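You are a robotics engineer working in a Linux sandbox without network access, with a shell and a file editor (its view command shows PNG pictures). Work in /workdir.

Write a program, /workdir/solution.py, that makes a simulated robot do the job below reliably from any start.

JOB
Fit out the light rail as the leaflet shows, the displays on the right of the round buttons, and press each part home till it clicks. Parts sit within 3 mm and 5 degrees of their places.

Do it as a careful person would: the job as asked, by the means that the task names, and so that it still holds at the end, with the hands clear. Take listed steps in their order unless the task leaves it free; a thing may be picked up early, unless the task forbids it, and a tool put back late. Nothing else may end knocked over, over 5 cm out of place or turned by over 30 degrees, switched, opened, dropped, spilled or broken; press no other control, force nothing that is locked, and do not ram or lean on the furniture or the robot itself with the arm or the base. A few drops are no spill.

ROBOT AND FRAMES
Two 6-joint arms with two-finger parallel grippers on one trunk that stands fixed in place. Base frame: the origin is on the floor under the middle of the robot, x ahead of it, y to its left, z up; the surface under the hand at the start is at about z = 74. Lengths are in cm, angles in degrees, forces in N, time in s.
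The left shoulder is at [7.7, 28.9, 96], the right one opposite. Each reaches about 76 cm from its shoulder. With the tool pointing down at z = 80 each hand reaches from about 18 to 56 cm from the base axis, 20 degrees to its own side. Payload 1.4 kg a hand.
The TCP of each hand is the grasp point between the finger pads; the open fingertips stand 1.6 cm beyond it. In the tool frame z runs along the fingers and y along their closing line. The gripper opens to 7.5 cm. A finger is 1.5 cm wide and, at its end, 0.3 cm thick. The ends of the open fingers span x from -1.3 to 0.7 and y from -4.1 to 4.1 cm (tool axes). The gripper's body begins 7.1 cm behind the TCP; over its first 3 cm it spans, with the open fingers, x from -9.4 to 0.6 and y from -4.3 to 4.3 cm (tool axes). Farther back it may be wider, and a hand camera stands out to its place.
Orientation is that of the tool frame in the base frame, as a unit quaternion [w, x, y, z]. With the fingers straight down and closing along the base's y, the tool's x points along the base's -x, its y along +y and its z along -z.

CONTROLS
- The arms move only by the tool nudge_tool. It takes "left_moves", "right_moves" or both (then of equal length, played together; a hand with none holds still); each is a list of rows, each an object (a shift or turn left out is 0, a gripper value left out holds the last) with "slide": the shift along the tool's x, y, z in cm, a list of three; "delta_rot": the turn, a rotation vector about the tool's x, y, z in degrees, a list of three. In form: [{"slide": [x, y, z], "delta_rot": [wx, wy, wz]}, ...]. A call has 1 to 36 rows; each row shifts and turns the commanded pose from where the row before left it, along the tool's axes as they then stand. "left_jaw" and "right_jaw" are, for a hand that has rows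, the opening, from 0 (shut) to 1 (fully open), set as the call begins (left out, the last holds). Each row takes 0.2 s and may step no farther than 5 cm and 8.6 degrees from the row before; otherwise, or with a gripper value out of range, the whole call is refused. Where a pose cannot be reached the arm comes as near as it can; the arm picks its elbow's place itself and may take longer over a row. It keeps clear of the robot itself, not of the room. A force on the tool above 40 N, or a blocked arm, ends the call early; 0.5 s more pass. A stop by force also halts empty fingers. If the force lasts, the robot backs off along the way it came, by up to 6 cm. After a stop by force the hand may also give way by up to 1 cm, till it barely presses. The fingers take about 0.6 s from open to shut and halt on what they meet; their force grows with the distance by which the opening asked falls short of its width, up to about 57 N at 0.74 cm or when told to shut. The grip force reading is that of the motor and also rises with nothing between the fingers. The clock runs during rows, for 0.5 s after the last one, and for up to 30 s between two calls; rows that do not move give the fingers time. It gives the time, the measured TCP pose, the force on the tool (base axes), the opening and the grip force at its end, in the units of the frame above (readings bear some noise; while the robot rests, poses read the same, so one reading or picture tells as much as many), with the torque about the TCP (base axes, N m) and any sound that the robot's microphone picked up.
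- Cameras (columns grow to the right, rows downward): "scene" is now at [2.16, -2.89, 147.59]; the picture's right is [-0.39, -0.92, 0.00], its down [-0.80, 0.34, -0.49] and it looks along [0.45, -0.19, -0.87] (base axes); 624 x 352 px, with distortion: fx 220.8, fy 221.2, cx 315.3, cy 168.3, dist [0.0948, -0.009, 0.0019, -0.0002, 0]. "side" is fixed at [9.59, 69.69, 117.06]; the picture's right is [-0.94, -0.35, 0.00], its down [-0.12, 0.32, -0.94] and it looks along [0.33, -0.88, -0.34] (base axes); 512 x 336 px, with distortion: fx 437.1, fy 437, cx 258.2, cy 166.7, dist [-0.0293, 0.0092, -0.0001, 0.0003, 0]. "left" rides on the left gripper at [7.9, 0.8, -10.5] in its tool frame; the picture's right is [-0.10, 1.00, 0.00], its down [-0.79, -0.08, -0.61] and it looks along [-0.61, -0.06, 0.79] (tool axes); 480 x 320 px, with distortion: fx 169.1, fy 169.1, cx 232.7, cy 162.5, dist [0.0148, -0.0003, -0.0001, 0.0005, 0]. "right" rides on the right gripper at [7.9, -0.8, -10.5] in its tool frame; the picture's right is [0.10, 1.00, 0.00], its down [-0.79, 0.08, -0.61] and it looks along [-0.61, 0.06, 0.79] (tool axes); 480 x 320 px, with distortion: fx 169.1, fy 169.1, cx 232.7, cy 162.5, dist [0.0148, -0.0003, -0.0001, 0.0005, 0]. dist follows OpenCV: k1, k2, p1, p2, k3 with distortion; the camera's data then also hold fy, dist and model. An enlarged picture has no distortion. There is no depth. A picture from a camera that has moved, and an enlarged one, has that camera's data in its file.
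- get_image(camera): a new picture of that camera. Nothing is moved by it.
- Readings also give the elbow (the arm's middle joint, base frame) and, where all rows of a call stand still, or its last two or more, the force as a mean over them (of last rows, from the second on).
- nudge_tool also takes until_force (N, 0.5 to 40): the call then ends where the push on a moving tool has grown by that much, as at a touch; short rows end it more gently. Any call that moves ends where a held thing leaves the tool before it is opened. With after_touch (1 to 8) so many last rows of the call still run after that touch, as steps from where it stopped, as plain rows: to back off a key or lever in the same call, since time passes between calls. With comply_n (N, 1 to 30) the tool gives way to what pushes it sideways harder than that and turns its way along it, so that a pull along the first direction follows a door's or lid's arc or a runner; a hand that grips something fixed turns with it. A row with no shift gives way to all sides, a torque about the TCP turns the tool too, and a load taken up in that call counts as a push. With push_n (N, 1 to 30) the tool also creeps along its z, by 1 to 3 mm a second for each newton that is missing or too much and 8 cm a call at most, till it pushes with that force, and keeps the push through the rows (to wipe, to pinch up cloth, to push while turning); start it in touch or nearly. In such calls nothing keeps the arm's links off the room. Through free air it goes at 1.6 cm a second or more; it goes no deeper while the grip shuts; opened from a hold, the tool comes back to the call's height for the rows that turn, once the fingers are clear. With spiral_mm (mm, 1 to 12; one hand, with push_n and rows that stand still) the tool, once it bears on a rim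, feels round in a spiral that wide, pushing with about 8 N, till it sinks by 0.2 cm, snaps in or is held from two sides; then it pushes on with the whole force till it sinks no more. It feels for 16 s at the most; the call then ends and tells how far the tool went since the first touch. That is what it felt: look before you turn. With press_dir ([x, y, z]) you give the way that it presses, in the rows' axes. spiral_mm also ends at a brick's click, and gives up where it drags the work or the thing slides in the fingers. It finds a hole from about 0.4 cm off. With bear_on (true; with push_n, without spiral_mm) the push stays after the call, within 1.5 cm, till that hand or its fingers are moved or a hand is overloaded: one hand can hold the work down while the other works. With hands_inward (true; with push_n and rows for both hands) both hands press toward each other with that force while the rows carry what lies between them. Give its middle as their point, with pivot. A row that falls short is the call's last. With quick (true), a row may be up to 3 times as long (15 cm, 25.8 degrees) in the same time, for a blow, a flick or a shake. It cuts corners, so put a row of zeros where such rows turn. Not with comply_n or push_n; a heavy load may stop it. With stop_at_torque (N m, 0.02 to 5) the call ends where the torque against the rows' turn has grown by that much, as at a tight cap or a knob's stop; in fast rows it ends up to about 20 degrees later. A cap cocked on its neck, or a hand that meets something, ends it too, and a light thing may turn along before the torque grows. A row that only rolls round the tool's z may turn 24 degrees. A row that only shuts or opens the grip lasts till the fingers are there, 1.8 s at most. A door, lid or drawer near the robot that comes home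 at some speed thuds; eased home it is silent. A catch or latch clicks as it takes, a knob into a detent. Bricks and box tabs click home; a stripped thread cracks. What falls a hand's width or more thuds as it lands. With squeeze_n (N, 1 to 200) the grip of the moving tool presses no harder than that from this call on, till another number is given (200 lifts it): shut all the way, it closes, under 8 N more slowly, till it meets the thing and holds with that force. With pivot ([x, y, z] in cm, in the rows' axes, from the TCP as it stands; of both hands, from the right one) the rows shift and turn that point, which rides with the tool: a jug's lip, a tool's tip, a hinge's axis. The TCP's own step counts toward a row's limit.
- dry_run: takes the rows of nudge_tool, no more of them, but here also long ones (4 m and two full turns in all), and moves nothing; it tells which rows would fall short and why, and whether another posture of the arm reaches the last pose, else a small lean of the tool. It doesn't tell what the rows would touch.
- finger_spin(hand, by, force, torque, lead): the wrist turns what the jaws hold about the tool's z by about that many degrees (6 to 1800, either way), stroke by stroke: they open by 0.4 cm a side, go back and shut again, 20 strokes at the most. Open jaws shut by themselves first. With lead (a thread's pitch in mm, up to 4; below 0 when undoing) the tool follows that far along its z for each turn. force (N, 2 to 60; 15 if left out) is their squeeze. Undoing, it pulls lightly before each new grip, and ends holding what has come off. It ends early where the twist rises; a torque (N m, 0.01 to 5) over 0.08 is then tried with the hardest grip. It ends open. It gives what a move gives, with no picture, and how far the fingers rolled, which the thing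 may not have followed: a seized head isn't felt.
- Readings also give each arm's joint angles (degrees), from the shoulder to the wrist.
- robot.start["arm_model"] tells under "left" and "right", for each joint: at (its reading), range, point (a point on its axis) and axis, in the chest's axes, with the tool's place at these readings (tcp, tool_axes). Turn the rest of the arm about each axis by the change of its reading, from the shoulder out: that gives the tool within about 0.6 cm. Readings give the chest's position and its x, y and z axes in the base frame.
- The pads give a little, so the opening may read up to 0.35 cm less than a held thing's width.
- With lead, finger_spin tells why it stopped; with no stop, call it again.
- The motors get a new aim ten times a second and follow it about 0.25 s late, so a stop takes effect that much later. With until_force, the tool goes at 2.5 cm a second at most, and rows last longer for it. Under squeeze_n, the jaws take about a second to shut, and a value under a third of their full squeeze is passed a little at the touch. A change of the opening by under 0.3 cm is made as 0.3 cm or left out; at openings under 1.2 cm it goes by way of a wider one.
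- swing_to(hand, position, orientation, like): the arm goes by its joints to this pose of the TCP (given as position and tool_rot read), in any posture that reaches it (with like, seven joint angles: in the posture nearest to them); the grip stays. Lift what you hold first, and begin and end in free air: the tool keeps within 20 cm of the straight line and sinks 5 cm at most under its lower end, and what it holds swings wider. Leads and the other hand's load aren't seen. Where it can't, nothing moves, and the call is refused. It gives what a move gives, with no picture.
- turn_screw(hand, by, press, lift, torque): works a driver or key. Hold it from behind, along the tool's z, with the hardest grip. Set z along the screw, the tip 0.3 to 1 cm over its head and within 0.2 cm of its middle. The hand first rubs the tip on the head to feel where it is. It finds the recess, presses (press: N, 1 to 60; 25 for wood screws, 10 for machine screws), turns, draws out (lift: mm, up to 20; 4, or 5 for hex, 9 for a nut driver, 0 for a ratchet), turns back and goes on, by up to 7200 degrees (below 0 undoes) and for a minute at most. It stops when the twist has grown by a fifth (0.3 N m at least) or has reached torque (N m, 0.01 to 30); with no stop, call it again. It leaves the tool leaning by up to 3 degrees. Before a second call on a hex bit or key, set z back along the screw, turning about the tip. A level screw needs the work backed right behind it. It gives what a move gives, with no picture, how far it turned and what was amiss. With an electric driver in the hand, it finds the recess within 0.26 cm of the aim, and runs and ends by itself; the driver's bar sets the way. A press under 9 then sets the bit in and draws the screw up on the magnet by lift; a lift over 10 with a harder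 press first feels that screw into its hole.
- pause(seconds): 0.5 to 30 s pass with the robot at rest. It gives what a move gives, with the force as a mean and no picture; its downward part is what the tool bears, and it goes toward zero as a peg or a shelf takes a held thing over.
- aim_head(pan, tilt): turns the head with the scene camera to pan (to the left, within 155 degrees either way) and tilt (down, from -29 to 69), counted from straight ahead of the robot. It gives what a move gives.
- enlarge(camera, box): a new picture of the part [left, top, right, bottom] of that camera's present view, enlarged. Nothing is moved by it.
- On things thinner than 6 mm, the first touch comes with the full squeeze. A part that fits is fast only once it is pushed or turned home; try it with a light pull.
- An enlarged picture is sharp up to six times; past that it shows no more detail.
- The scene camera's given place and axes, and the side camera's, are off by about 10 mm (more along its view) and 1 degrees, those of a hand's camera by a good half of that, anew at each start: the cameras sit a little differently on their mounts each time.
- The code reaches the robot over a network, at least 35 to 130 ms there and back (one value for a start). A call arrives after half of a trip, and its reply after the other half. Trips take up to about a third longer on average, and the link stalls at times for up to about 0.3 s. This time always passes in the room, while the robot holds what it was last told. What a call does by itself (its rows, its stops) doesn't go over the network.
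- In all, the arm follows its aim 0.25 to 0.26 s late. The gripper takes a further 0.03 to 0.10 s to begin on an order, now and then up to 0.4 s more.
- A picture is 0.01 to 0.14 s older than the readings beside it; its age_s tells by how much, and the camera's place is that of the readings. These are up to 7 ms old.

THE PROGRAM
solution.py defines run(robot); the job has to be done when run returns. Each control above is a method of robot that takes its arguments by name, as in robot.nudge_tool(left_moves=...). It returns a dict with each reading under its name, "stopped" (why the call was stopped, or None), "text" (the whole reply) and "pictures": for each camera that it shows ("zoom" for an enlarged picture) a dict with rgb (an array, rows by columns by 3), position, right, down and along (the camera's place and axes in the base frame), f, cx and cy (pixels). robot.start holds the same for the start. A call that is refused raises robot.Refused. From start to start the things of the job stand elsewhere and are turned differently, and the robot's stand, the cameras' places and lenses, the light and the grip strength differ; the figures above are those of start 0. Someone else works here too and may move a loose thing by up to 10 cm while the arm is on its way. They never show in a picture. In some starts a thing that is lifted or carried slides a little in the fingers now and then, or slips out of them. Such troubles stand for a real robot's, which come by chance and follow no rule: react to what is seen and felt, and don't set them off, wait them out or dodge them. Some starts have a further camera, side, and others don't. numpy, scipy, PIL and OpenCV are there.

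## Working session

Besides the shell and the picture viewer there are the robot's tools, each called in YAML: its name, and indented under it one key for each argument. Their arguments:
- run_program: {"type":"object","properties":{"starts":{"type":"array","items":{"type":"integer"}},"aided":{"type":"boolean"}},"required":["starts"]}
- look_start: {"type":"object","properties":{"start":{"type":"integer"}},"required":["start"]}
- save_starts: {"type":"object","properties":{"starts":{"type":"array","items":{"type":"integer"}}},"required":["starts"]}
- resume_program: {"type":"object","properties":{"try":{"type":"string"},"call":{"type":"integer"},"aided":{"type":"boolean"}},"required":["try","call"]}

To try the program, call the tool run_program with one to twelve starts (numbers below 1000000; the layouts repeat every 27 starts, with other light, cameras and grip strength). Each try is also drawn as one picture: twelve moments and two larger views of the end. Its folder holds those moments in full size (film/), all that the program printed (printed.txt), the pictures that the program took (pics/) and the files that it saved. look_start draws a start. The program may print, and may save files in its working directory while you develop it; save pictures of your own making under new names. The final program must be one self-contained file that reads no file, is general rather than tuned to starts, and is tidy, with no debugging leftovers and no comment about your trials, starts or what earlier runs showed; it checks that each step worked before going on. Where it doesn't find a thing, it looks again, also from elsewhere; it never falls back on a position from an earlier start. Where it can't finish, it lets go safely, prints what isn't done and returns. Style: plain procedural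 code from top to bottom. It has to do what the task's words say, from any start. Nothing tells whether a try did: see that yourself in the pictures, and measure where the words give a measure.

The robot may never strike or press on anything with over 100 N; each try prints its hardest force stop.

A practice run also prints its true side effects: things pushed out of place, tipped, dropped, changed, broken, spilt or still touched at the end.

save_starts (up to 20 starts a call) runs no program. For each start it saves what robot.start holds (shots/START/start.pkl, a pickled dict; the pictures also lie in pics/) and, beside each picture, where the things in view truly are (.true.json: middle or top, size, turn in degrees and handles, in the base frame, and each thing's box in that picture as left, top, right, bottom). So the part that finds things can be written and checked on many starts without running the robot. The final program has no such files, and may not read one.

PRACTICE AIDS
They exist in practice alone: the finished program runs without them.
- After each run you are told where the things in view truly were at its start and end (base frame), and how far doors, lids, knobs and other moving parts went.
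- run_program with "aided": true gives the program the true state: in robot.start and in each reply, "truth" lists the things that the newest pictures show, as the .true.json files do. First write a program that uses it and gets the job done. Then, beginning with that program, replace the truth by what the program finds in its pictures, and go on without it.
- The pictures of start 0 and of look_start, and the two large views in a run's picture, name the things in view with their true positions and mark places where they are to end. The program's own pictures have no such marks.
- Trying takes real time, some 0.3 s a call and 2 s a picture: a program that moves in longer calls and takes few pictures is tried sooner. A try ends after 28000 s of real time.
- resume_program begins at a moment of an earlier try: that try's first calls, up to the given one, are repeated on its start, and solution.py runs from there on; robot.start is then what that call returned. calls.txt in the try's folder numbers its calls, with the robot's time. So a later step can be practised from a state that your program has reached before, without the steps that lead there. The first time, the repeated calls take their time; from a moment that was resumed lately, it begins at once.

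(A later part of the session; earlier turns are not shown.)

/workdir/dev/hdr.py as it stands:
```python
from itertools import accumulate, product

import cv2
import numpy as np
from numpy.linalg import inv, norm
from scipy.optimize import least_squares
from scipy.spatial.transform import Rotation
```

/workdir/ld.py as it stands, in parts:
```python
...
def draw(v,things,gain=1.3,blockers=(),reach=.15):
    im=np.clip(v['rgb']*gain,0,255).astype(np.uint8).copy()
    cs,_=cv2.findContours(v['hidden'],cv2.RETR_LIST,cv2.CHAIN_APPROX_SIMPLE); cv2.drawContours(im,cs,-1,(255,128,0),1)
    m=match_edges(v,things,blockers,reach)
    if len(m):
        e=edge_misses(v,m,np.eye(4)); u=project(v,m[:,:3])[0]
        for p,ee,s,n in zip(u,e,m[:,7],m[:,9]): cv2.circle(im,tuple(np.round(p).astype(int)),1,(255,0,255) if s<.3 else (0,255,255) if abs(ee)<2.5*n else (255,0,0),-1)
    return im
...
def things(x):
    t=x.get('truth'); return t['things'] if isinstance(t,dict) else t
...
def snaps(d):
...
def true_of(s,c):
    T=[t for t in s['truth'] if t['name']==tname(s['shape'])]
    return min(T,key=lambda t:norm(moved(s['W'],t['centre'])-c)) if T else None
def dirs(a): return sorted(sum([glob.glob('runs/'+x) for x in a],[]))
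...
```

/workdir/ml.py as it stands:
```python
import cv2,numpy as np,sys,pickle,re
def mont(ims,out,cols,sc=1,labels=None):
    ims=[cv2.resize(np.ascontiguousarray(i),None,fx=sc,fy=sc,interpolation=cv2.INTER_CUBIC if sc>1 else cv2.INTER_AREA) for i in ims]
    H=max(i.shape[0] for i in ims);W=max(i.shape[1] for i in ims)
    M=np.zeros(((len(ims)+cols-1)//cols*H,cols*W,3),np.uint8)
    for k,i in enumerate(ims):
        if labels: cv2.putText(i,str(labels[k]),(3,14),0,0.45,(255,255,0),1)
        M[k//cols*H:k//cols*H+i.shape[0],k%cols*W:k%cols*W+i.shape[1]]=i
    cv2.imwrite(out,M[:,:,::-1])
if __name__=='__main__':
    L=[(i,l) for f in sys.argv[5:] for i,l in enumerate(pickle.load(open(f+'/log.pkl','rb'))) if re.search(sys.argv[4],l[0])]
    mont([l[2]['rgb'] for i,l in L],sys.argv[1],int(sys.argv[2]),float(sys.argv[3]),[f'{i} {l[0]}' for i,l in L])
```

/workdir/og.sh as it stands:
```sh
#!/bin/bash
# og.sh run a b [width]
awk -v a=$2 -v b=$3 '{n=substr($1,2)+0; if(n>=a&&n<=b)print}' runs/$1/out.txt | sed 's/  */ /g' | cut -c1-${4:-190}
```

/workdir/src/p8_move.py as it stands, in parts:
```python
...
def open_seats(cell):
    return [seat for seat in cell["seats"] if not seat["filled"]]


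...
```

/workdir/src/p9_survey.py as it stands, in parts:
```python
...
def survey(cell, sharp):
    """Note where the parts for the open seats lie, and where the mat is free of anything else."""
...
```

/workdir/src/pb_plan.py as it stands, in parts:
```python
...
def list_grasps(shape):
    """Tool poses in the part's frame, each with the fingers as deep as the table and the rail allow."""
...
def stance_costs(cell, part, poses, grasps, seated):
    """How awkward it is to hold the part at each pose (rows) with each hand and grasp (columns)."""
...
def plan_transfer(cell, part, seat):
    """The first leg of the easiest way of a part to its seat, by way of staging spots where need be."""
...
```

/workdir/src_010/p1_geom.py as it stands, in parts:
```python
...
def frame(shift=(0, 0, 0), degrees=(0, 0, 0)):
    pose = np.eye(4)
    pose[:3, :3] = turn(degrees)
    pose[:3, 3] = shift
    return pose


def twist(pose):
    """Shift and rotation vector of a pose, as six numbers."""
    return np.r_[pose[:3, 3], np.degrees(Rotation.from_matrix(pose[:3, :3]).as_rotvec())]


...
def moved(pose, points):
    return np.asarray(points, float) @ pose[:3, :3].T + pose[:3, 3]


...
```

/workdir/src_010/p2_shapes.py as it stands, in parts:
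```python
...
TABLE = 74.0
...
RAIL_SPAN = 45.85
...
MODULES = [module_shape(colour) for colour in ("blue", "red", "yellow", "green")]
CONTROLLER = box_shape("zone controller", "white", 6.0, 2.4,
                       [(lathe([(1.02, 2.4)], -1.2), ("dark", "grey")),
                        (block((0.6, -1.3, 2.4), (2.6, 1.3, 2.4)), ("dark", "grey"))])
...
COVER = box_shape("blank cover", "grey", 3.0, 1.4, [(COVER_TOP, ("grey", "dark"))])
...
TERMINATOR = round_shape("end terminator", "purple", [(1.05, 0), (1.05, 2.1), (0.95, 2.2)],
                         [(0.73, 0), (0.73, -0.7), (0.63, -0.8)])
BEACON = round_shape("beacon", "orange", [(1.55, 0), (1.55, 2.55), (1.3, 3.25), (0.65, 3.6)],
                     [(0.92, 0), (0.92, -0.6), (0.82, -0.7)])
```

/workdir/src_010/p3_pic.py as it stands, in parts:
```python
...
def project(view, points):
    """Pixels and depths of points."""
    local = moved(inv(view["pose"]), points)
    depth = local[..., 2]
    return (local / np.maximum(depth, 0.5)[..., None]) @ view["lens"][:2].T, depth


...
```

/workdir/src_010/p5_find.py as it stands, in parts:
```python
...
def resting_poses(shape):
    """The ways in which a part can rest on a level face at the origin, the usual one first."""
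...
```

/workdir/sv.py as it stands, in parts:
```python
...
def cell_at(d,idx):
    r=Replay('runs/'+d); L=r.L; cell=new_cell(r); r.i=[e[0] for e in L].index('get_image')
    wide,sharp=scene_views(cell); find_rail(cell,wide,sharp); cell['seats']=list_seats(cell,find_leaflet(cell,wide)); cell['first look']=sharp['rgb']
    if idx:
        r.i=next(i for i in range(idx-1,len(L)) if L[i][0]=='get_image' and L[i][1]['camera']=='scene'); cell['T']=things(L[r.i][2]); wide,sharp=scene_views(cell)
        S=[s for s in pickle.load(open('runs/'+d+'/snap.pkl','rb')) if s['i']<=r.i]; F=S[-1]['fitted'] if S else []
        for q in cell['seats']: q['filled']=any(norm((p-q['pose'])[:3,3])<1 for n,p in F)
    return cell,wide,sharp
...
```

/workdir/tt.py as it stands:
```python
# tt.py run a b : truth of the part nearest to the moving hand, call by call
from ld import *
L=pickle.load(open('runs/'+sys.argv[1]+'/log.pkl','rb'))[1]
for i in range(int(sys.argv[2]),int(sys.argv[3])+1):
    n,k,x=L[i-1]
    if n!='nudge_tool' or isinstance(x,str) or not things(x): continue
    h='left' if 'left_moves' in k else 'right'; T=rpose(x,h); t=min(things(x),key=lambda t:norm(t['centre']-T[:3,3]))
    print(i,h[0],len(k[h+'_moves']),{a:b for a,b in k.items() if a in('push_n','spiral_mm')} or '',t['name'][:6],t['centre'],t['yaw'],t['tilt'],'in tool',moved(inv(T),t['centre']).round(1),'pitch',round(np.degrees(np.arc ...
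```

View /workdir/v/b.png

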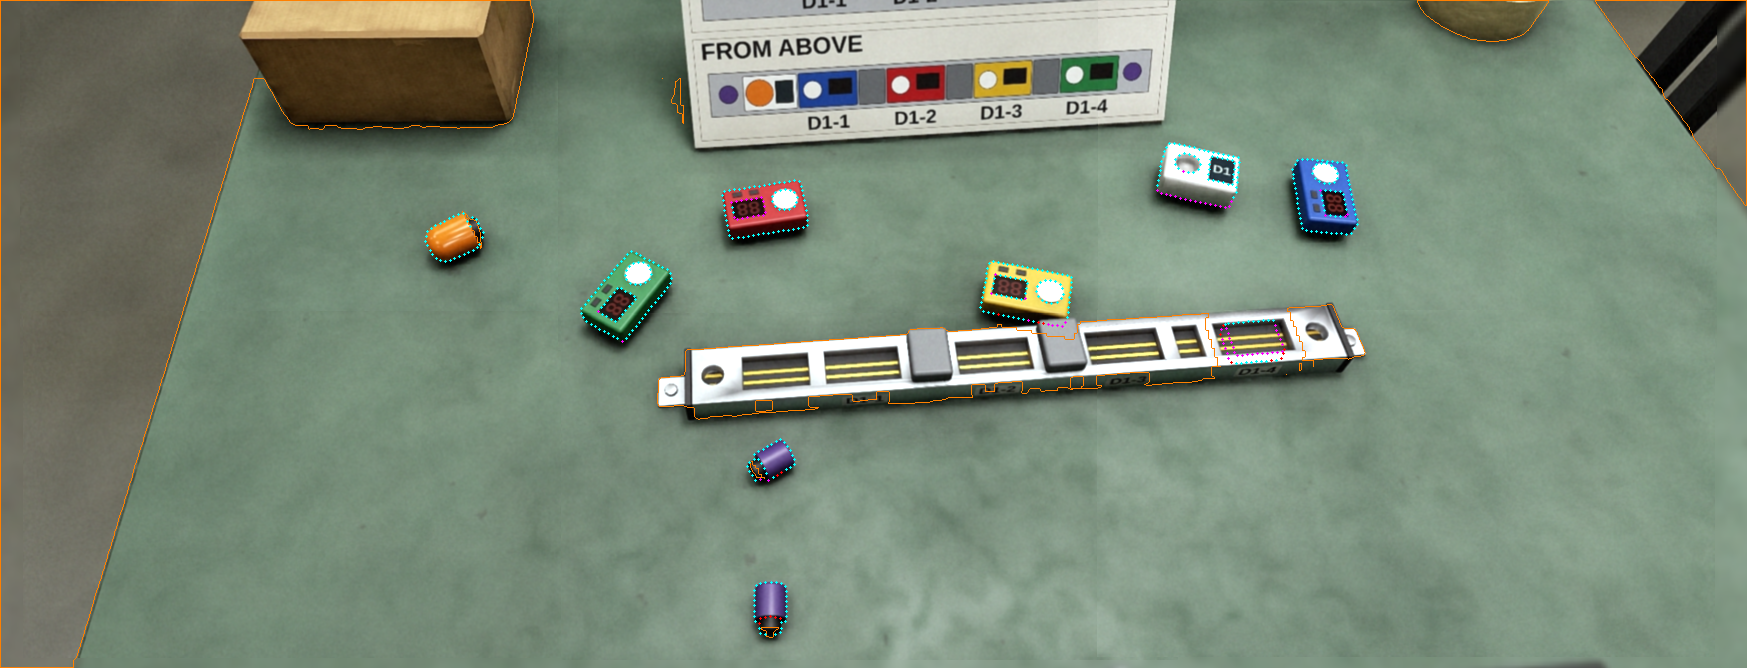

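```bash
cd /workdir && export OMP_NUM_THREADS=1; cat > u1.py <<'E'
__name__='x'; exec(open("sv.py").read())
cell,wide,sharp=cell_at('012_start4',335)
survey(cell,sharp); cell['loose']=cell['loose'][:-1]
for sh in [COVER,MODULES[2],CONTROLLER,TERMINATOR,BEACON]:
    seat=[q for q in open_seats(cell) if q['shape'] is sh][0]; G=list_grasps(sh)
    for k,rest in enumerate(resting_poses(sh)):
        o=[]
        for yaw in (0,50,100):
            part={'shape':sh,'pose':frame((32,-14,TABLE),(0,0,yaw))@rest,'seen by':[]}
            t=time.time(); p=plan_transfer(cell,part,seat['pose']); o.append(f"{p['cost']:.1f}({time.time()-t:.1f}s)")
        P=np.array([frame((32,-14,TABLE),(0,0,y))@rest for y in range(0,360,20)])
        c=stance_costs(dict(cell,loose=[],rail=frame((200,0,0)),seats=[]),part,P,G,False).min(axis=0).reshape(2,-1).min(axis=0)
        r=[]
        for j in range(len(G)//72):
            ok=np.isfinite(c[72*j:72*j+72]); a=np.degrees(np.arcsin((rest@G[72*j:72*j+72][ok])[:,2,0]))
            if ok.any(): r.append(f"{a.min():.0f}..{a.max():.0f}/{ok.sum()}")
        print(sh['name'],twist(rest)[3:].round(),o,r)
E
python u1.py
```

```text
leaflet 0.77 1.00
STRAY blank cover [ 41.284 -36.849]
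blank cover [0. 0. 0.] ['0.0(0.0s)', '0.0(0.0s)', '0.0(0.0s)'] ['-50..40/19', '-50..40/19', '-50..40/19', '-50..40/19']
blank cover [180.   0.   0.] ['inf(1.8s)', 'inf(1.7s)', 'inf(1.7s)'] ['-45..35/17', '-45..35/17', '-45..35/17', '-45..35/17']
blank cover [90.  0.  0.] ['4.0(1.8s)', '4.2(1.8s)', '4.2(1.8s)'] ['-50..35/18', '-50..35/18', '-50..35/18', '-50..35/18']
blank cover [ 0. 90.  0.] ['4.8(1.8s)', '3.6(1.7s)', '3.6(1.8s)'] ['-45..35/17', '-45..35/17', '-45..35/17', '-45..35/17']
blank cover [46.  0.  0.] ['1.4(0.0s)', '2.2(0.0s)', '2.9(1.7s)'] ['-51..34/18', '-49..41/19']
blank cover [ 0. 49.  0.] ['3.3(1.7s)', '3.0(1.7s)', '1.4(0.0s)'] ['-46..39/18', '-49..36/18']
yellow module [0. 0. 0.] ['0.0(0.0s)', '0.0(0.0s)', '0.0(0.0s)'] ['-50..40/19', '-50..40/19', '-50..40/19', '-50..40/19']
yellow module [180.   0.   0.] ['9.9(2.4s)', '10.0(2.5s)', '7.4(2.4s)'] ['-45..35/17', '-45..35/17', '-45..35/17', '-45..35/17']
yellow module [90.  0.  0.] ['7.2(2.3s)', '10.3(2.3s)', '10.0(2.4s)'] ['-50..35/18', '-50..35/18', '-50..35/18', '-50..35/18']
yellow module [-90.   0.   0.] ['9.8(2.5s)', '9.9(2.3s)', '9.9(2.3s)'] ['-50..35/18', '-50..35/18', '-50..35/18', '-50..35/18']
yellow module [ 0. 90.  0.] ['6.6(2.5s)', '6.6(2.4s)', '4.2(2.5s)'] ['-55..45/21', '-55..45/21', '-55..45/21', '-55..45/21']
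yellow module [  0. -90.   0.] ['5.3(2.5s)', '5.3(2.5s)', '2.9(2.4s)'] ['-55..45/21', '-55..45/21', '-55..45/21', '-55..45/21']
yellow module [46.  0.  0.] ['5.1(2.4s)', '5.2(2.4s)', '5.0(2.4s)'] ['-51..39/19', '-49..41/19']
yellow module [-46.   0.   0.] ['4.9(2.4s)', '5.0(2.3s)', '5.1(2.4s)'] ['-49..41/19', '-51..39/19']
zone controller [0. 0. 0.] ['1.2(0.0s)', '0.4(0.0s)', '0.2(0.0s)'] ['-50..40/19', '-50..40/19', '-50..40/19', '-50..40/19']
zone controller [180.   0.   0.] ['12.0(2.5s)', '12.1(2.5s)', '9.6(2.4s)'] ['-45..35/17', '-45..35/17', '-45..35/17', '-45..35/17']
zone controller [90.  0.  0.] ['8.1(2.5s)', '8.5(2.5s)', '8.2(2.4s)'] ['-50..35/18', '-50..35/18', '-50..35/18', '-50..35/18']
zone controller [-90.   0.   0.] ['7.6(2.4s)', '7.6(2.6s)', '8.1(2.5s)'] ['-50..35/18', '-50..35/18', '-50..35/18', '-50..35/18']
zone controller [ 0. 90.  0.] ['6.7(2.5s)', '6.7(2.6s)', '4.2(2.6s)'] ['-55..40/20', '-55..40/20', '-55..40/20', '-55..40/20']
zone controller [  0. -90.   0.] ['7.0(2.5s)', '7.0(2.6s)', '4.9(2.5s)'] ['-55..40/20', '-55..40/20', '-55..40/20', '-55..40/20']
zone controller [46.  0.  0.] ['3.9(2.6s)', '5.2(2.6s)', '5.0(2.7s)'] ['-51..39/19', '-49..41/19']
zone controller [-46.   0.   0.] ['3.2(2.6s)', '3.4(2.6s)', '4.4(2.5s)'] ['-49..41/19', '-51..39/19']
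end terminator [ 0. 90.  0.] ['7.0(0.4s)', '6.2(0.4s)', '6.1(0.4s)'] ['-45..35/17', '-45..35/17', '-45..35/17', '-45..35/17']
end terminator [0. 0. 0.] ['0.0(0.1s)', '0.0(0.1s)', '0.0(0.1s)'] ['-50..40/19', '-50..40/19']
end terminator [180.   0.   0.] ['inf(0.8s)', 'inf(0.8s)', 'inf(0.8s)'] ['-45..35/17', '-45..35/17']
beacon [ 0. 90.  0.] ['5.9(0.5s)', '5.7(0.5s)', '3.4(0.5s)'] ['-45..35/17', '-45..35/17', '-45..35/17', '-45..35/17']
beacon [0. 0. 0.] ['0.0(0.1s)', '0.0(0.1s)', '0.0(0.1s)'] ['-50..40/19', '-50..40/19']
beacon [180.   0.   0.] ['inf(0.9s)', 'inf(0.9s)', 'inf(0.8s)'] ['-50..35/18', '-50..35/18']
```

```bash
cd /workdir && export OMP_NUM_THREADS=1; cat > u2.py <<'E'
__name__='x'; exec(open("sv.py").read())
ims=[]
for d,i in [('012_start4',335),('012_start4',72),('012_start14',114),('012_start14',190),('012_start14',822),('012_start15',328),('012_start15',138)]:
    cell,wide,sharp=cell_at(d,i)
    u=project(sharp,moved(cell['rail'],[(-5,0,0),(RAIL_SPAN+5,0,0)]))[0]; x0=int(u[:,0].min()); y0=int(u[:,1].mean())-80
    c=lambda im: np.clip(im,0,255).astype(np.uint8)[y0:y0+150,x0:x0+720]
    ch=np.log((sharp['rgb']+20)/(cell['first look']+20)); ch-=np.median(ch)
    ims+=[c(cell['first look']),c(sharp['rgb']),c(128+ch*200)]
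mont(ims,'v/a.png',3,.85)
E
python u2.py
```

```text
leaflet 0.77 1.00
leaflet 0.77 1.00
leaflet 0.75 1.00
leaflet 0.75 1.00
leaflet 0.75 1.00
leaflet 0.77 1.00
leaflet 0.77 1.00
```

View /workdir/v/a.png

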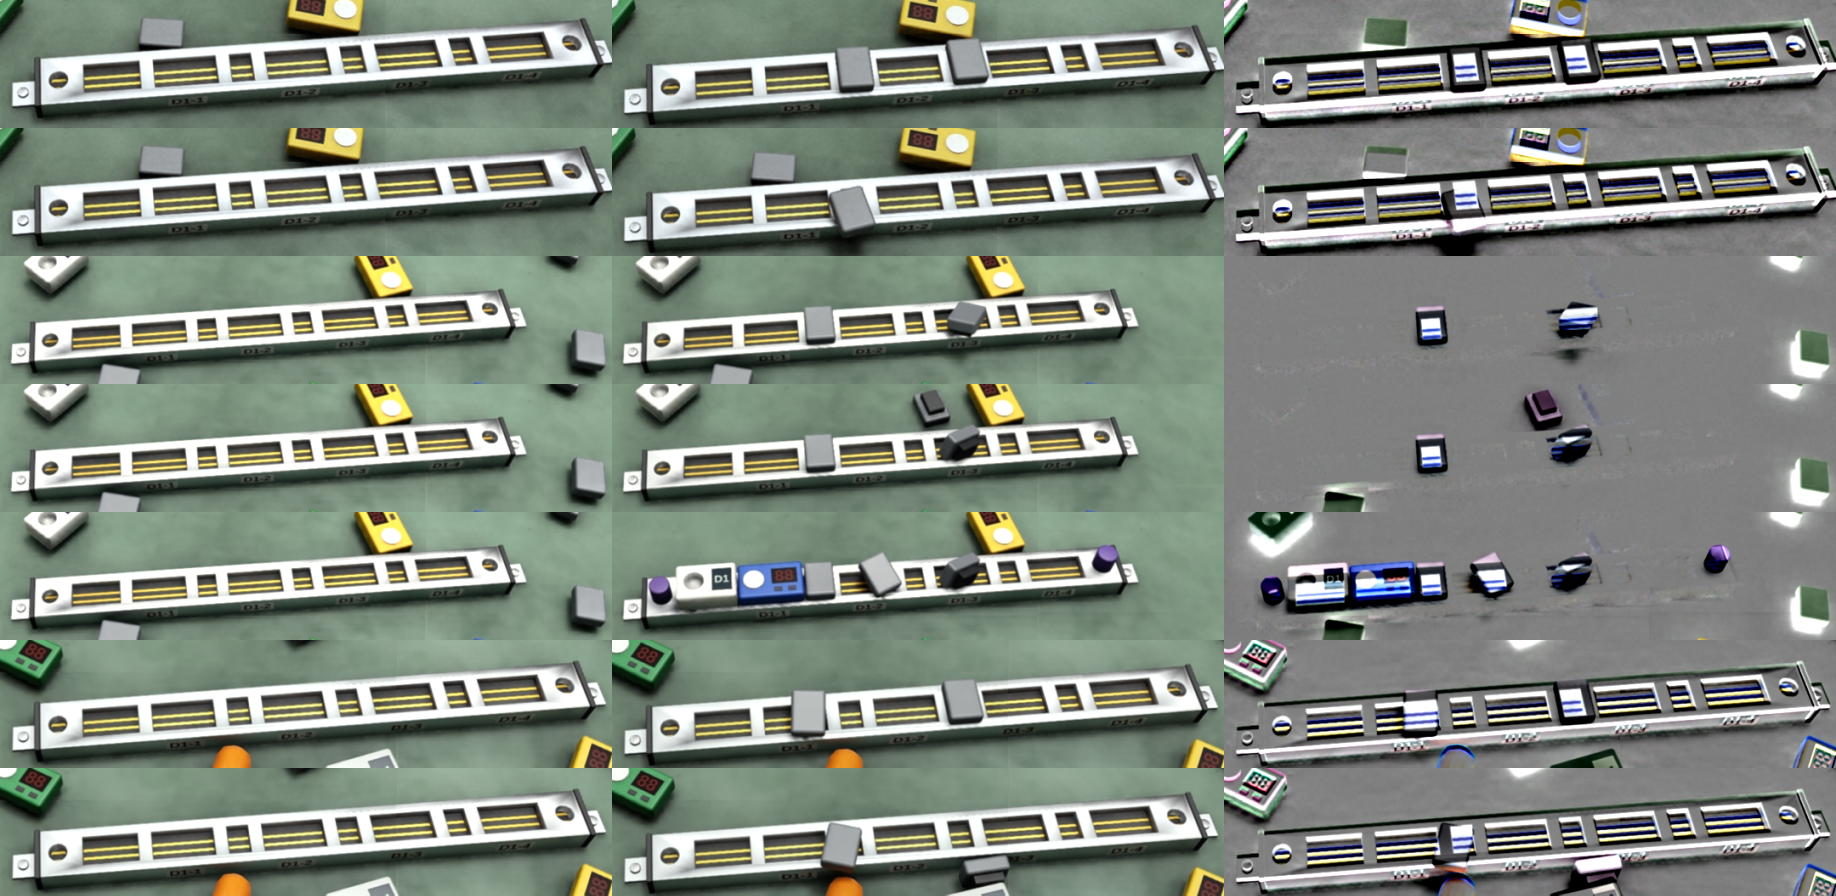

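```bash
cd /workdir && export OMP_NUM_THREADS=1; ./og.sh 012_start1 111 272 170 | grep -v ' held \| at \| shut '; cat > u3.py <<'E'
__name__='x'; exec(open("sv.py").read())
cell,wide,sharp=cell_at('012_start18',0)
survey(cell,sharp); print([(p['pose'][:2,3].round(),p['match']['quality'].round(2),p['match']['share'].round(2)) for p in cell['loose'] if p['shape'] is COVER])
cv2.imwrite('v/a.png',draw(sharp,[(p['shape'],p['pose']) for p in cell['loose']],1.1)[...,::-1])
E
python u3.py
```

```text
[111] DONE blank cover
[115] seen [-0.12 0.4 0.04 -0.2 0. -0.66] 0.70 0.88
[115] blank cover right 1.16 True [-20, -20] [ 59.08 -24.68] [49.01 4.45]
[117] check [-0.13 0.06 0.12 -0.03 -0.02 -0.66] 0.83
[124] slid [-0.37 0.01 0.23 0.03 3.49 0.09] 0.81 31
[127] slid [-0.33 0. 0.35 0.05 0.78 -0.02] 0.86 38
[127] rail [-0.06 -0.04 0.03 -1.44 -0.02 0.12] 0.95 709
[127] off [-0.25 -1.09 6.63 1.53 0.36 0.07]
[130] slid [-0.32 0. 0.32 0.03 1.2 -0. ] 0.88 39
[130] rail [-0.03 0.05 0.01 -1.52 0.07 0.07] 0.93 620
[130] off [ 0.18 0.16 2.22 -1.11 -0.29 -0.54]
[133] rail [-0.23 -0.06 0.07 -1.57 0.07 0.26] 0.92 569
[133] off [ 0.32 0.04 0.95 -0.32 -0.3 -0. ]
[136] rail [-0.24 -0.07 0.08 -1.61 0.08 0.29] 0.90 563
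[136] off [-0.01 0.01 1.08 0.03 -0.07 0.15]
[137] pushed [-0.09 0.12 0.54 0.46 -0.21 0.08] [-2.0, -0.7, 14.9] 211.5
[138] spiral [0.24 0.28 0.64 0.42 0.59 0.67] [-4.3, -1.1, 6.8] 228.4 / [-0.04, -0.15, -0.02]
[141] rail [ 0.06 0.08 -0.08 -1.85 -0.04 -0.06] 0.89 552
[141] off [-0.1 0.11 0.85 0.71 0.7 0.94]
[145] rail [-0.13 -0.07 0.13 -1.54 0.06 0.21] 0.93 693
[145] off [ 0.27 -1.19 6.13 1.69 -0.1 -0.04]
[148] rail [ 0.03 0.05 0.02 -1.6 0.09 0.07] 0.93 630
[148] off [-0.08 -0.01 2.8 0.8 -0.26 -0.45]
[151] rail [-0.01 0.06 -0.03 -1.65 0.07 0.08] 0.92 574
[151] off [-0.03 -0.07 1.48 -0.36 0.2 0.01]
[152] SOUND snap
[152] pushed [-0.07 -0.17 -0.14 -0.44 -0.29 0.18] [-6.0, -3.8, 13.8] 238.8
[155] DONE blank cover
[158] seen [ 0.17 0.14 0.06 -0.23 0.09 0.68] 0.70 0.88
[158] blank cover right 1.79 True [-20, -20] [55.27 -0.13] [49.15 -5.45]
[160] check [-0.12 0.02 0.11 -0. -0.07 -0.05] 0.91
[170] slid [-0.61 0. 0.85 0.04 -3.16 -0.08] 0.89 44
[170] rail [ 0.13 -0.06 0.05 -1.47 0.08 -0.06] 0.94 627
[170] off [-0.34 -0.17 5.71 4.13 -0.03 0.46]
[173] rail [ 0.08 -0.08 -0.03 -1.55 0.08 -0.03] 0.90 534
[173] off [ 0.15 0.04 2.71 0.93 0.26 -0.39]
[176] rail [-0.06 -0.15 0.01 -1.62 0.02 0.12] 0.88 477
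[176] off [ 0.14 0.07 1.23 0. -0.31 -0.35]
[179] rail [-0.12 -0.16 0.08 -1.66 0.04 0.2 ] 0.87 467
[179] off [ 0.13 -0.08 0.98 0.01 -0.14 -0.09]
[182] rail [-0.17 -0.21 0.05 -1.73 0.05 0.25] 0.88 480
[182] off [-0.06 0.15 1.27 0.45 0.04 -0.03]
[183] pushed [-0.06 0.1 0.1 0.32 -0.27 0.03] [-2.2, -1.7, 15.0] 267.7
[184] spiral [ 0.03 0.53 -0.19 0.16 -0.99 0.17] [-1.7, -1.9, 0.2] 280.2 / [0.36, -0.04, -0.49]
[187] rail [-0.14 -0.24 -0.04 -2.09 0.01 0.3 ] 0.87 454
[187] off [-0.04 0.56 -0.13 0.46 -1.01 0.13]
[191] rail [-0.15 -0.22 0.1 -1.64 0.1 0.26] 0.94 603
[191] off [ 0.09 -0.86 6.42 1.73 0.13 -0.14]
[194] rail [ 0.06 -0.08 0.01 -1.71 0.16 0.05] 0.93 539
[194] off [-0.32 -0.24 2.71 0.17 -0.38 0.04]
[197] rail [ 0.07 -0.08 -0. -1.78 0.15 0.05] 0.88 478
[197] off [-0. -0.08 1.35 -0.18 0.12 -0.25]
[198] pushed [-0.06 -0.07 0.14 -0.24 0.05 -0.16] [-2.9, -1.9, 14.7] 291.1
[199] spiral [-0.33 -0.05 0.19 -1.75 -1.96 0.31] [-3.4, -2.4, 8.4] 308.1 / [0.1, 0.13, 0.0]
[202] rail [-0.2 -0.19 0.01 -2.08 0.27 0.19] 0.88 457
[202] off [-0.08 0.1 0.32 -1.28 -1.98 0.2 ]
[208] rail [-0.01 -0.06 0.05 -0.39 0.54 0.14] 0.90 374
[210] pressed 20 [-0.19 0.25 0.48] [-1.9, -4.6, 17.2]
[211] pressed 30 [-0.4 0.18 0.05] [-1.1, -7.8, 28.8]
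[212] pressed 30 [-0.48 0.15 -0.11] [1.6, -6.8, 29.3]
[223] slid [-0.86 -0.01 0.82 0.04 -3.77 -0. ] 0.66 35
[225] slid [ -0.22 -0. -0.19 0.12 -19.94 -0.22] 0.81 31
[226] REACH row 2 (row 2: the arm can't take that pose from this posture; short by 1.3 cm and 5.0 degrees)
[227] REACH row 1 (row 1: the arm can't take that pose from this posture; short by 1.3 cm and 5.0 degrees)
[228] REACH row 1 (row 1: the arm can't take that pose from this posture; short by 1.0 cm and 4.0 degrees)
[229] down [ 0.13 -0.61 3.52 14.29 -0.33 -0.22] [2.7, 1.9, -0.7]
[231] REACH row 4 (row 4: the arm can't take that pose from this posture; short by 1.0 cm and 0.0 degrees)
[239] UNSEEN blank cover
[247] SURVEY [('blank cover', [56.0, -1.0, 75.0, -14.0, 48.0, 31.0])]
[250] seen [ 0.14 -0.09 0.01 -1.49 0.4 1.24] 0.70 0.65
[250] blank cover right 4.72 False [-26, -26] [56.54 -1.15] [ 30.26 -12.46]
[252] check [-0.07 -0.05 0.09 -0. -0. -0.02] 0.81
[263] down [-0.49 0.11 0.24 -0.3 0.18 0.1 ] [-0.7, 0.1, 0.9]
[268] seen [-0.12 0.2 -0.12 0.65 0.04 -0.55] 0.79 0.78
[268] blank cover right 1.34 True [29, -20] [ 30.17 -12.7 ] [49.15 -5.45]
[269] REACH row 11 (row 11: the arm would meet the robot's body; short by 1.0 cm and 2.0 degrees)
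[270] check [-0.04 -0.01 -0.07 -0. -0.03 -0.23] 0.75
leaflet 0.73 1.00
STRAY blank cover None
[(array([ 52., -51.]), np.float64(0.54), np.float64(0.83)), (array([ 62., -40.]), np.float64(0.51), np.float64(0.82))]
```

View /workdir/v/a.png

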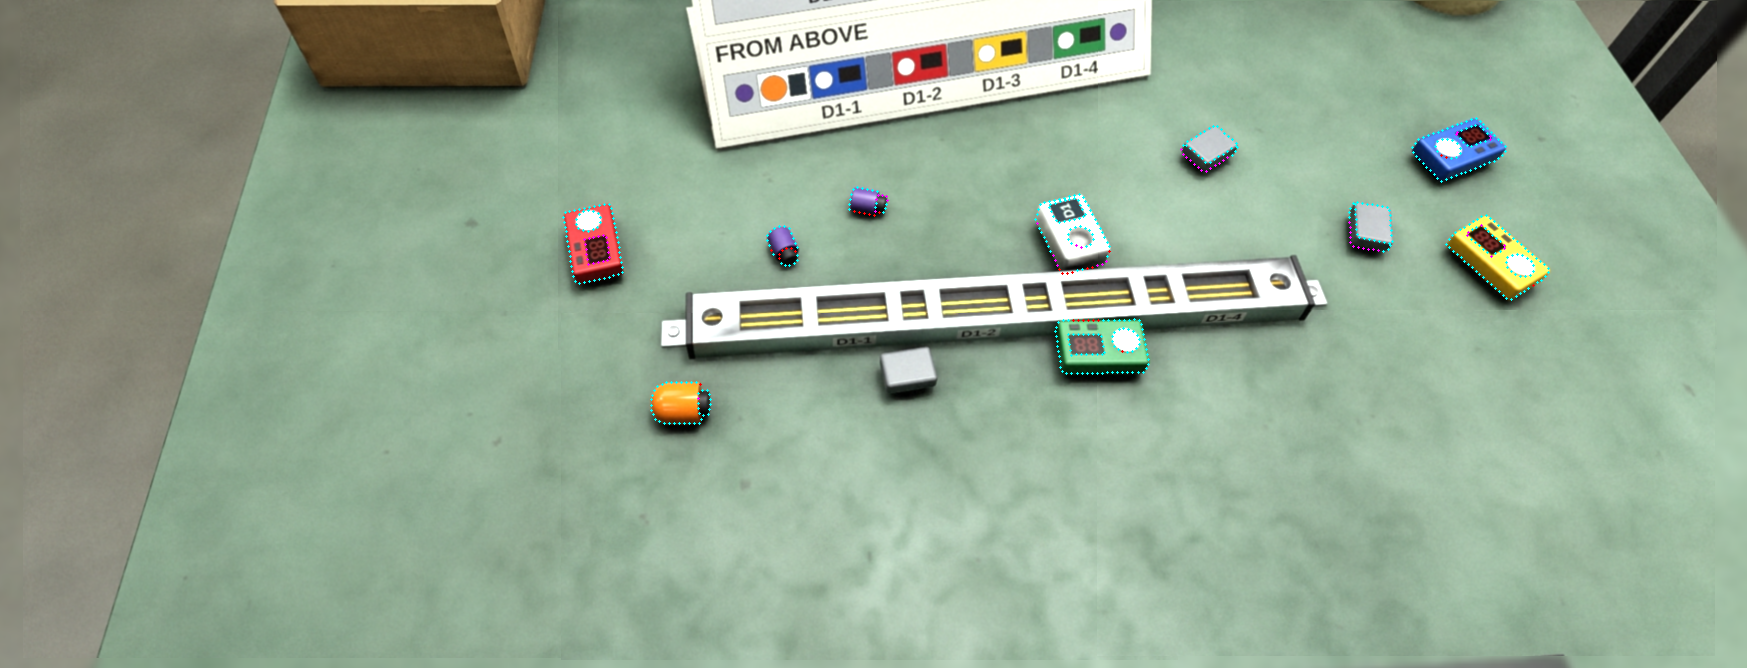

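```bash
cd /workdir && export OMP_NUM_THREADS=1; python tt.py 012_start1 120 138 | cut -c1-130;  python tt.py 012_start1 163 184 | cut -c1-130; ./og.sh 012_start1 118 131 | grep 'held\|slid';  ./og.sh 012_start1 160 177 | grep 'held\|slid'; cat ov.py
```

```text
120 r 5  blank  [58.1, -24.9, 75.1] -113.0 0 in tool [ 0.3 -0.   2.1] pitch -20 4.7 [0.2, -1.0, 0.4] 
121 r 2  blank  [58.2, -24.8, 75.1] -113.0 0 in tool [0.3 0.  2.1] pitch -20 2.89 [1.0, -0.2, 1.6] 
122 r 4  blank  [58.1, -24.8, 76.1] -113.0 0 in tool [0.5 0.1 2.1] pitch -20 2.89 [-0.1, 0.2, -1.3] 
123 r 4  blank  [57.2, -24.8, 80.5] -113.0 1 in tool [ 0.3 -0.2  2.1] pitch -20 2.89 [3.0, 0.3, -0.2] 
125 r 15  blank  [47.4, 4.7, 83.1] -90.0 0 in tool [ 0.1 -0.5  2.2] pitch -19 2.89 [-3.5, -2.7, 0.1] 
128 r 6  blank  [48.2, 4.2, 78.8] -90.0 2 in tool [ 0.2 -0.5  2.2] pitch -18 2.89 [-1.6, -0.8, 0.5] 
131 r 2  blank  [48.1, 4.1, 77.5] -90.0 1 in tool [ 0.  -0.6  2.4] pitch -18 2.89 [3.8, 3.2, 1.3] 
134 r 2  blank  [48.1, 4.4, 77.7] -90.0 1 in tool [-0.1 -0.7  2.3] pitch -19 2.89 [-0.5, 0.4, -0.9] 
137 r 8 {'push_n': 14} blank  [48.2, 4.6, 77.5] -90.0 0 in tool [-0.2 -0.5  2. ] pitch -19 2.89 [-2.0, -0.7, 14.9] 
138 r 8 {'push_n': 26, 'spiral_mm': 6} blank  [48.2, 4.5, 77.4] -89.0 1 in tool [ 0.1 -0.3  2.2] pitch -19 2.89 [-4.3, -1.1, 6.8] 
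163 r 5  blank  [54.3, -0.3, 75.1] 97.0 0 in tool [ 0.3 -0.4  2.2] pitch -21 4.7 [-0.9, -0.5, 0.6] 
164 r 2  blank  [54.5, -0.1, 75.2] 96.0 1 in tool [ 0.2 -0.3  2.2] pitch -21 2.92 [-3.5, -1.8, 0.8] 
165 r 4  blank  [54.3, -0.2, 76.2] 96.0 1 in tool [ 0.3 -0.3  2.3] pitch -21 2.92 [-1.0, -1.2, -0.2] 
166 r 4  blank  [53.3, -0.6, 80.2] 96.0 1 in tool [ 0.4 -0.5  2.4] pitch -20 2.92 [4.6, 2.8, -0.7] 
168 r 4  blank  [47.4, -5.2, 82.7] 90.0 1 in tool [ 0.2 -0.3  2.2] pitch -19 2.92 [1.6, 1.1, 0.2] 
171 r 5  blank  [47.6, -5.7, 79.7] 89.0 4 in tool [ 0.1 -0.4  2.2] pitch -16 2.92 [-2.9, -1.2, 0.1] 
174 r 3  blank  [47.6, -5.7, 78.3] 89.0 5 in tool [-0.  -0.5  2.2] pitch -15 2.92 [-2.6, -2.5, -0.1] 
177 r 2  blank  [47.5, -5.6, 78.0] 90.0 5 in tool [-0.1 -0.5  2.2] pitch -15 2.92 [0.2, -0.4, -0.6] 
180 r 2  blank  [47.7, -5.5, 78.3] 90.0 5 in tool [-0.  -0.6  2.2] pitch -15 2.92 [-1.2, -0.1, 0.8] 
183 r 8 {'push_n': 14} blank  [47.7, -5.4, 77.4] 90.0 5 in tool [-0.2 -0.5  2. ] pitch -15 2.92 [-2.2, -1.7, 15.0] 
184 r 8 {'push_n': 26, 'spiral_mm': 6} blank  [48.1, -5.5, 76.9] 90.0 5 in tool [-0.2 -0.5  2.2] pitch -15 2.92 [-1.7, -1.9, 0.2] 
[124] held [ 0.03 0.01 -0.06 -0. -0.18 0.04] 0.55 32
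[124] slid [-0.37 0.01 0.23 0.03 3.49 0.09] 0.81 31
[127] held [ 0.01 0. -0. -0. -0.04 0. ] 0.57 27
[127] slid [-0.33 0. 0.35 0.05 0.78 -0.02] 0.86 38
[130] held [ 0. 0. -0. -0. -0.03 0.01] 0.55 25
[130] slid [-0.32 0. 0.32 0.03 1.2 -0. ] 0.88 39
[167] held [-0.06 0.01 -0.07 0.06 0.04 -0.06] 0.60 38
[170] held [-0. 0. -0. 0. -0. -0.] 0.57 34
[170] slid [-0.61 0. 0.85 0.04 -3.16 -0.08] 0.89 44
[173] held [ 0. 0. 0. -0. -0.02 -0. ] 0.87 36
[176] held [ 0.01 0. -0. -0. -0.04 0. ] 0.82 34
# ov.py cols scale run idx... : overlay of the believed pose on logged hand pictures
from ld import *
ims=[]
for a in sys.argv[3:]:
    if '_' in a: S,L=snaps('runs/'+a); continue
    k=[i for i,s in enumerate(S) if s['i']==int(a)][0]; s=S[k]; v=sview(s)
    p=s['tool']@s['held'] if s.get('held') is not None else s['part']
    im=draw(v,[(s['shape'],p)],1.5); im=crop(im,v,middle(s['shape'],p),110); cv2.putText(im,a,(3,15),0,.5,(255,255,0),1); ims.append(im)
mont(ims,'v/a.png',int(sys.argv[1]),float(sys.argv[2]))
```

```bash
cd /workdir && export OMP_NUM_THREADS=1; python ov.py 4 2 012_start1 124 127 130 133 167 170 173 176
```

```text
(no output)
```

View /workdir/v/a.png

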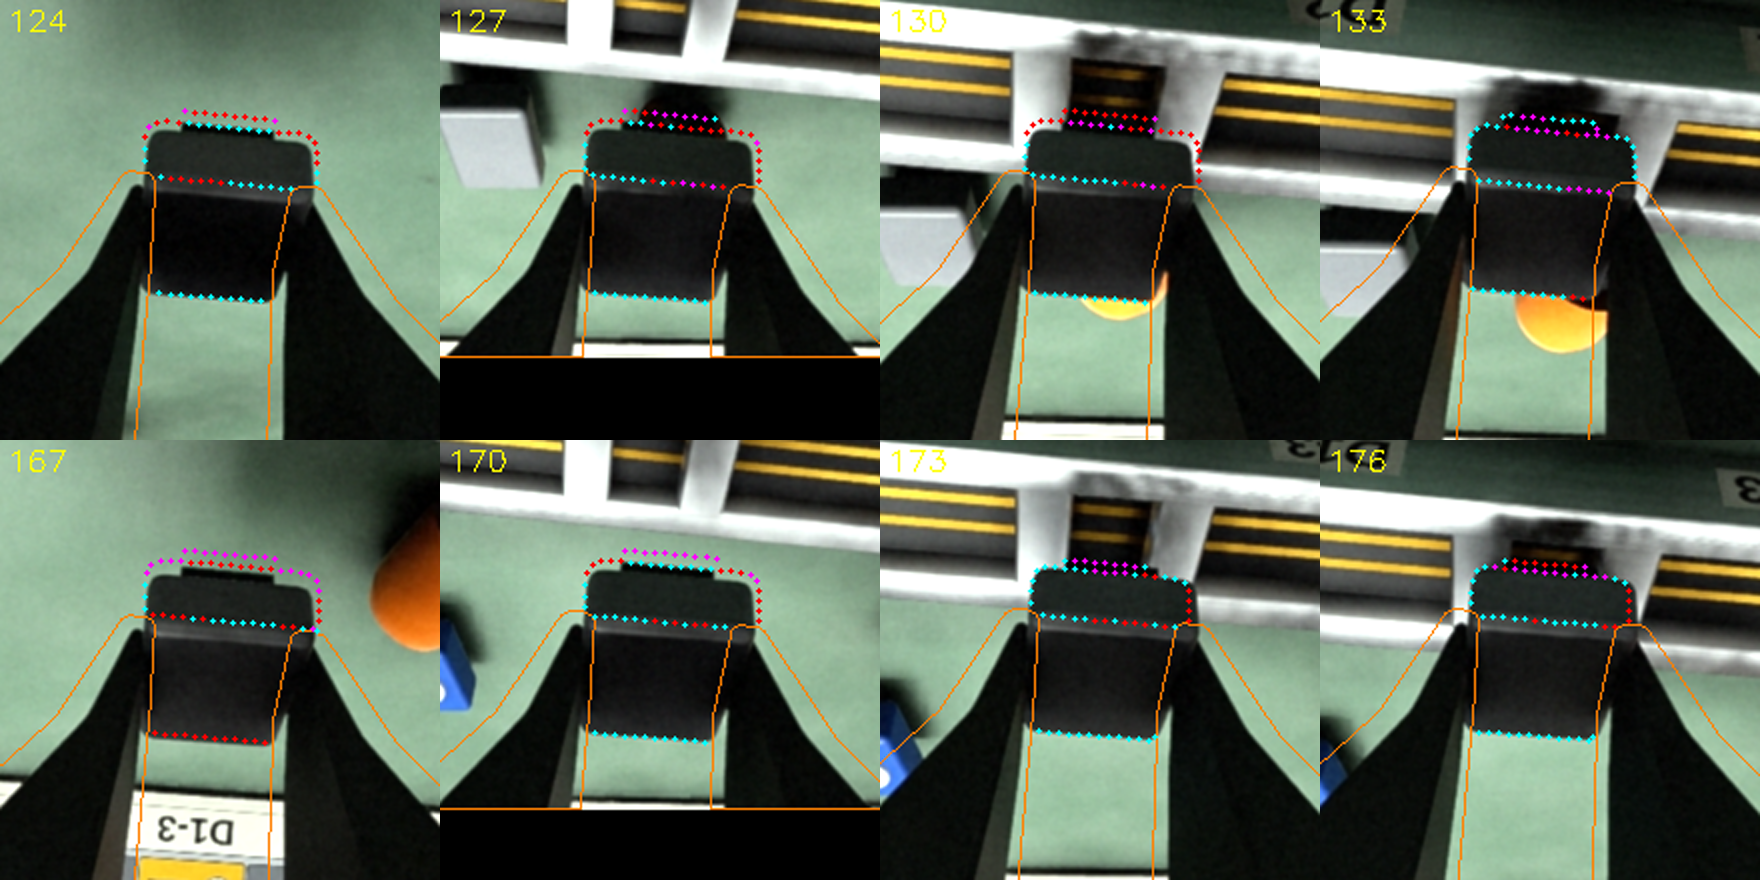

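```bash
cd /workdir && export OMP_NUM_THREADS=1; ls runs | sed 's/_start/ /' | awk '{a[$1]=a[$1]" "$2} END{for(k in a)print k,a[k]}' | sort; cat > u4.py <<'E'
from ld import *
import re
rows=[]
for d in dirs(sys.argv[1:]):
    S,L=snaps(d); O=open(d+'/out.txt').read().splitlines()
    off={};held={}
    for l in O:
        m=re.match(r'\[(\d+)\]\s+(off|held) \[(.*?)\](.*)',l)
        if m: (off if m[2]=='off' else held)[int(m[1])]=np.array((m[3]+' '+m[4]).split(),float)
    # true seats from the seated covers
    C=[t['centre'] for e in L if isinstance(e[2],dict) and things(e[2]) for t in things(e[2]) if t['name']=='blank cover' and t['centre'][2]==76.7 and abs(t['yaw'])==90 and t['tilt']==0]
    C=np.array(C); 
    if not len(C): continue
    x0=round(np.median(C[:,0])); cur=None
    for s in S:
        if s['shape'] is not COVER: continue
        if s['by2']=='grip': cur=dict(d=s['d'],first=s,seq=[]); rows.append(cur)
        if s['by']=='sight_seat' and not s['wide'] and s['by2']=='line_up' and s['i'] in off and cur:
            t=true_of(s,(s['tool']@s['held'])[:3,3]); c=np.array(t['centre']); k=np.abs(C[:,1]-c[1])<2
            if k.any(): cur['seq'].append((s,off[s['i']],np.array([np.median(C[k,1])-c[1],c[0]-x0,c[2]-76.72])*[np.sign(-s['target'][1,0])]*1*[1,1,np.sign(-s['target'][1,0])],held[s['i']],t))
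        if s['by2']=='grip': cur['h']=held[s['i']]
for r in rows:
    if len(r['seq'])<3: continue
    s,o,t,h,_=r['seq'][2]; H=inv(s['held']); e=o[:3]-t; f=H[:3,0]*[1,1,0]; f/=norm(f)
    print(r['d'],r['first']['i'],s['hand'][0],f"w{s['jaw']:.0f} pitch {np.degrees(np.arcsin(H[2,0])):4.0f} share {r['h'][6]:.2f} {h[6]:.2f} err cam-ward {e@f:5.2f} side {e@H[:3,1]:5.2f} z {e[2]:5.2f}")
pickle.dump(rows,open('/tmp/rows.pkl','wb'))
E
python u4.py '009_*' '010_*' '012_*' | sort -k4,4 -k6,6n
```

```text
003  0
004  0
005  0 10 16 2
006  1 23 4 7
007  11 12 3 5 6 7 8 9
008  5 9
009  3 5 6 9
010  11 13 17 21 3 7 8 9
011  7
012  1 14 15 18 19 4
012_start1 124 r w3 pitch  -21 share 0.55 0.83 err cam-ward  0.06 side -0.02 z  0.17
012_start1 167 r w3 pitch  -17 share 0.60 0.82 err cam-ward -0.47 side  0.06 z -0.35
012_start19 75 r w3 pitch  -11 share 0.91 0.87 err cam-ward  0.08 side -0.04 z  0.18
012_start15 262 r w3 pitch    0 share 0.73 0.68 err cam-ward -0.02 side -0.07 z -0.03
012_start18 102 r w4 pitch  -26 share 0.83 0.52 err cam-ward  0.10 side -0.05 z  0.28
012_start15 366 r w4 pitch  -24 share 0.94 0.76 err cam-ward  0.01 side  0.07 z  0.18
012_start1 277 r w4 pitch  -19 share 0.77 0.89 err cam-ward -0.06 side -0.06 z  0.05
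012_start18 531 r w4 pitch  -18 share 0.72 0.59 err cam-ward  0.10 side -0.00 z  0.22
012_start14 65 r w4 pitch   -4 share 0.77 0.93 err cam-ward -0.05 side -0.01 z  0.10
012_start1 87 l w4 pitch    5 share 0.69 0.96 err cam-ward -0.25 side -0.02 z -0.22
012_start4 290 r w4 pitch   15 share 0.89 0.90 err cam-ward  0.04 side -0.01 z  0.18
```

```bash
cd /workdir && export OMP_NUM_THREADS=1; python - <<'E'
import pickle,collections
for d in ['010_start3','009_start3','007_start3']:
    S=pickle.load(open(f'runs/{d}/snap.pkl','rb')); print(d,collections.Counter((s['by'],s.get('by2')) for s in S))
E
sed -i "s/s\['by2'\]=='grip'/(s['by']=='look_at_held' and s.get('by2') in('grip','take'))/g; s/s\['by2'\]=='line_up'/s.get('by2')=='line_up'/" u4.py; python u4.py '009_*' '010_*' '012_*' | sort -k4,4 -k6,6n
```

```text
010_start3 Counter({('sight_seat', 'line_up'): 94, ('inspect', 'fill_seat'): 23, ('take', 'fill_seat'): 19, ('look_at_held', 'grip'): 18, ('sight_seat', 'insert'): 16, ('look_at_held', 'set_down'): 7})
009_start3 Counter({('sight_seat', 'line_up'): 82, ('inspect', 'fill_seat'): 48, ('take', 'fill_seat'): 47, ('sight_seat', 'insert'): 10, ('set_down', 'fill_seat'): 9})
012_start1 124 r w3 pitch  -21 share 0.55 0.83 err cam-ward  0.06 side -0.02 z  0.17
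012_start1 167 r w3 pitch  -17 share 0.60 0.82 err cam-ward -0.47 side  0.06 z -0.35
012_start19 75 r w3 pitch  -11 share 0.91 0.87 err cam-ward  0.08 side -0.04 z  0.18
012_start15 262 r w3 pitch    0 share 0.73 0.68 err cam-ward -0.02 side -0.07 z -0.03
012_start18 102 r w4 pitch  -26 share 0.83 0.52 err cam-ward  0.10 side -0.05 z  0.28
012_start15 366 r w4 pitch  -24 share 0.94 0.76 err cam-ward  0.01 side  0.07 z  0.18
012_start1 277 r w4 pitch  -19 share 0.77 0.89 err cam-ward -0.06 side -0.06 z  0.05
012_start18 531 r w4 pitch  -18 share 0.72 0.59 err cam-ward  0.10 side -0.00 z  0.22
012_start14 65 r w4 pitch   -4 share 0.77 0.93 err cam-ward -0.05 side -0.01 z  0.10
012_start1 87 l w4 pitch    5 share 0.69 0.96 err cam-ward -0.25 side -0.02 z -0.22
012_start4 290 r w4 pitch   15 share 0.89 0.90 err cam-ward  0.04 side -0.01 z  0.18Traceback (most recent call last):
  File "<stdin>", line 3, in <module>
FileNotFoundError: [Errno 2] No such file or directory: 'runs/007_start3/snap.pkl'
```

```bash
cd /workdir && export OMP_NUM_THREADS=1; ./og.sh 010_start8 55 85; python - <<'E'
from ld import *
S,L=snaps('runs/010_start8'); print([(s['i'],s['by'],s['wide']) for s in S[:12]]); print(S[5]['shape']['name'],S[5]['truth'][:2])
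E
```

```text
[56] seen [-0.01 -0.17 -0.04 -0.08 -0.05 1.13] 0.82 0.69
[56] blank cover right 1.37 True [-20, -20] [53.23 -4.25] [46.77 4.07]
[58] check [ 0.22 -0.13 -0.24 -0.04 0.03 -1.05] 0.92
[63] at [0.14 0.07 0.12 0.01 0.53 0.09] [3.4, 1.5, -0.1]
[64] shut 2.92
[67] held [-0.18 0.01 -0.2 -0.13 -0.78 0.2 ] 0.81 38
[70] held [-0.01 -0. 0.01 -0. 0.04 0. ] 0.87 34
[70] rail [-0.14 0.13 0.09 -1.59 -0.09 0.06] 0.98 655 off [ 0.16 -1.43 6.18 1.4 0.59 0.56]
[73] held [-0. 0. 0. -0. 0.06 0.01] 0.90 38
[73] rail [ 0.01 0.23 -0.01 -1.6 -0.03 -0. ] 0.98 590 off [-0.18 -0.07 2.91 0.41 0.11 -0.17]
[76] held [ 0. 0. 0. -0. 0.06 -0. ] 0.84 29
[76] rail [ 0.02 0.23 -0.03 -1.58 -0. 0.02] 0.97 535 off [ 0.01 -0.07 1.27 -0.04 0.01 -0.33]
[77] pushed [ 0.02 -0.04 0.06 0.24 0.14 -0.25] [-1.0, 0.9, 13.7] 101.5
[78] spiral [-0.19 -0.3 0.14 4.43 0.55 1. ] [3.7, 0.5, 9.6] 118.3 / [0.01, -0.04, 0.01]
[81] held [ 0.05 -0. 0.04 0. 0.02 0. ] 0.79 26
[81] rail [-0.15 -0.23 -0.09 -1.95 -0.07 0.51] 0.91 476 off [0.02 0.13 0.26 4.58 0.53 0.48]
[(56, 'inspect', False), (58, 'take', False), (67, 'look_at_held', False), (69, 'sight_seat', True), (70, 'sight_seat', False), (72, 'sight_seat', True), (73, 'sight_seat', False), (75, 'sight_seat', True), (76, 'sight_seat', False), (80, 'sight_seat', True), (81, 'sight_seat', False), (94, 'inspect', False)]
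blank cover [{'name': 'end terminator', 'centre': [72.0, 32.5, 75.0], 'size': [2.1, 2.1, 3.0], 'yaw': -126.0, 'tilt': 90, 'foot_top_z': [74.0, 76.1]}, {'name': 'zone controller', 'centre': [55.9, 9.7, 75.6], 'size': [6.0, 4.0, 3.2], 'yaw': 174.0, 'tilt': 0, 'foot_top_z': [74.0, 77.2]}]
```

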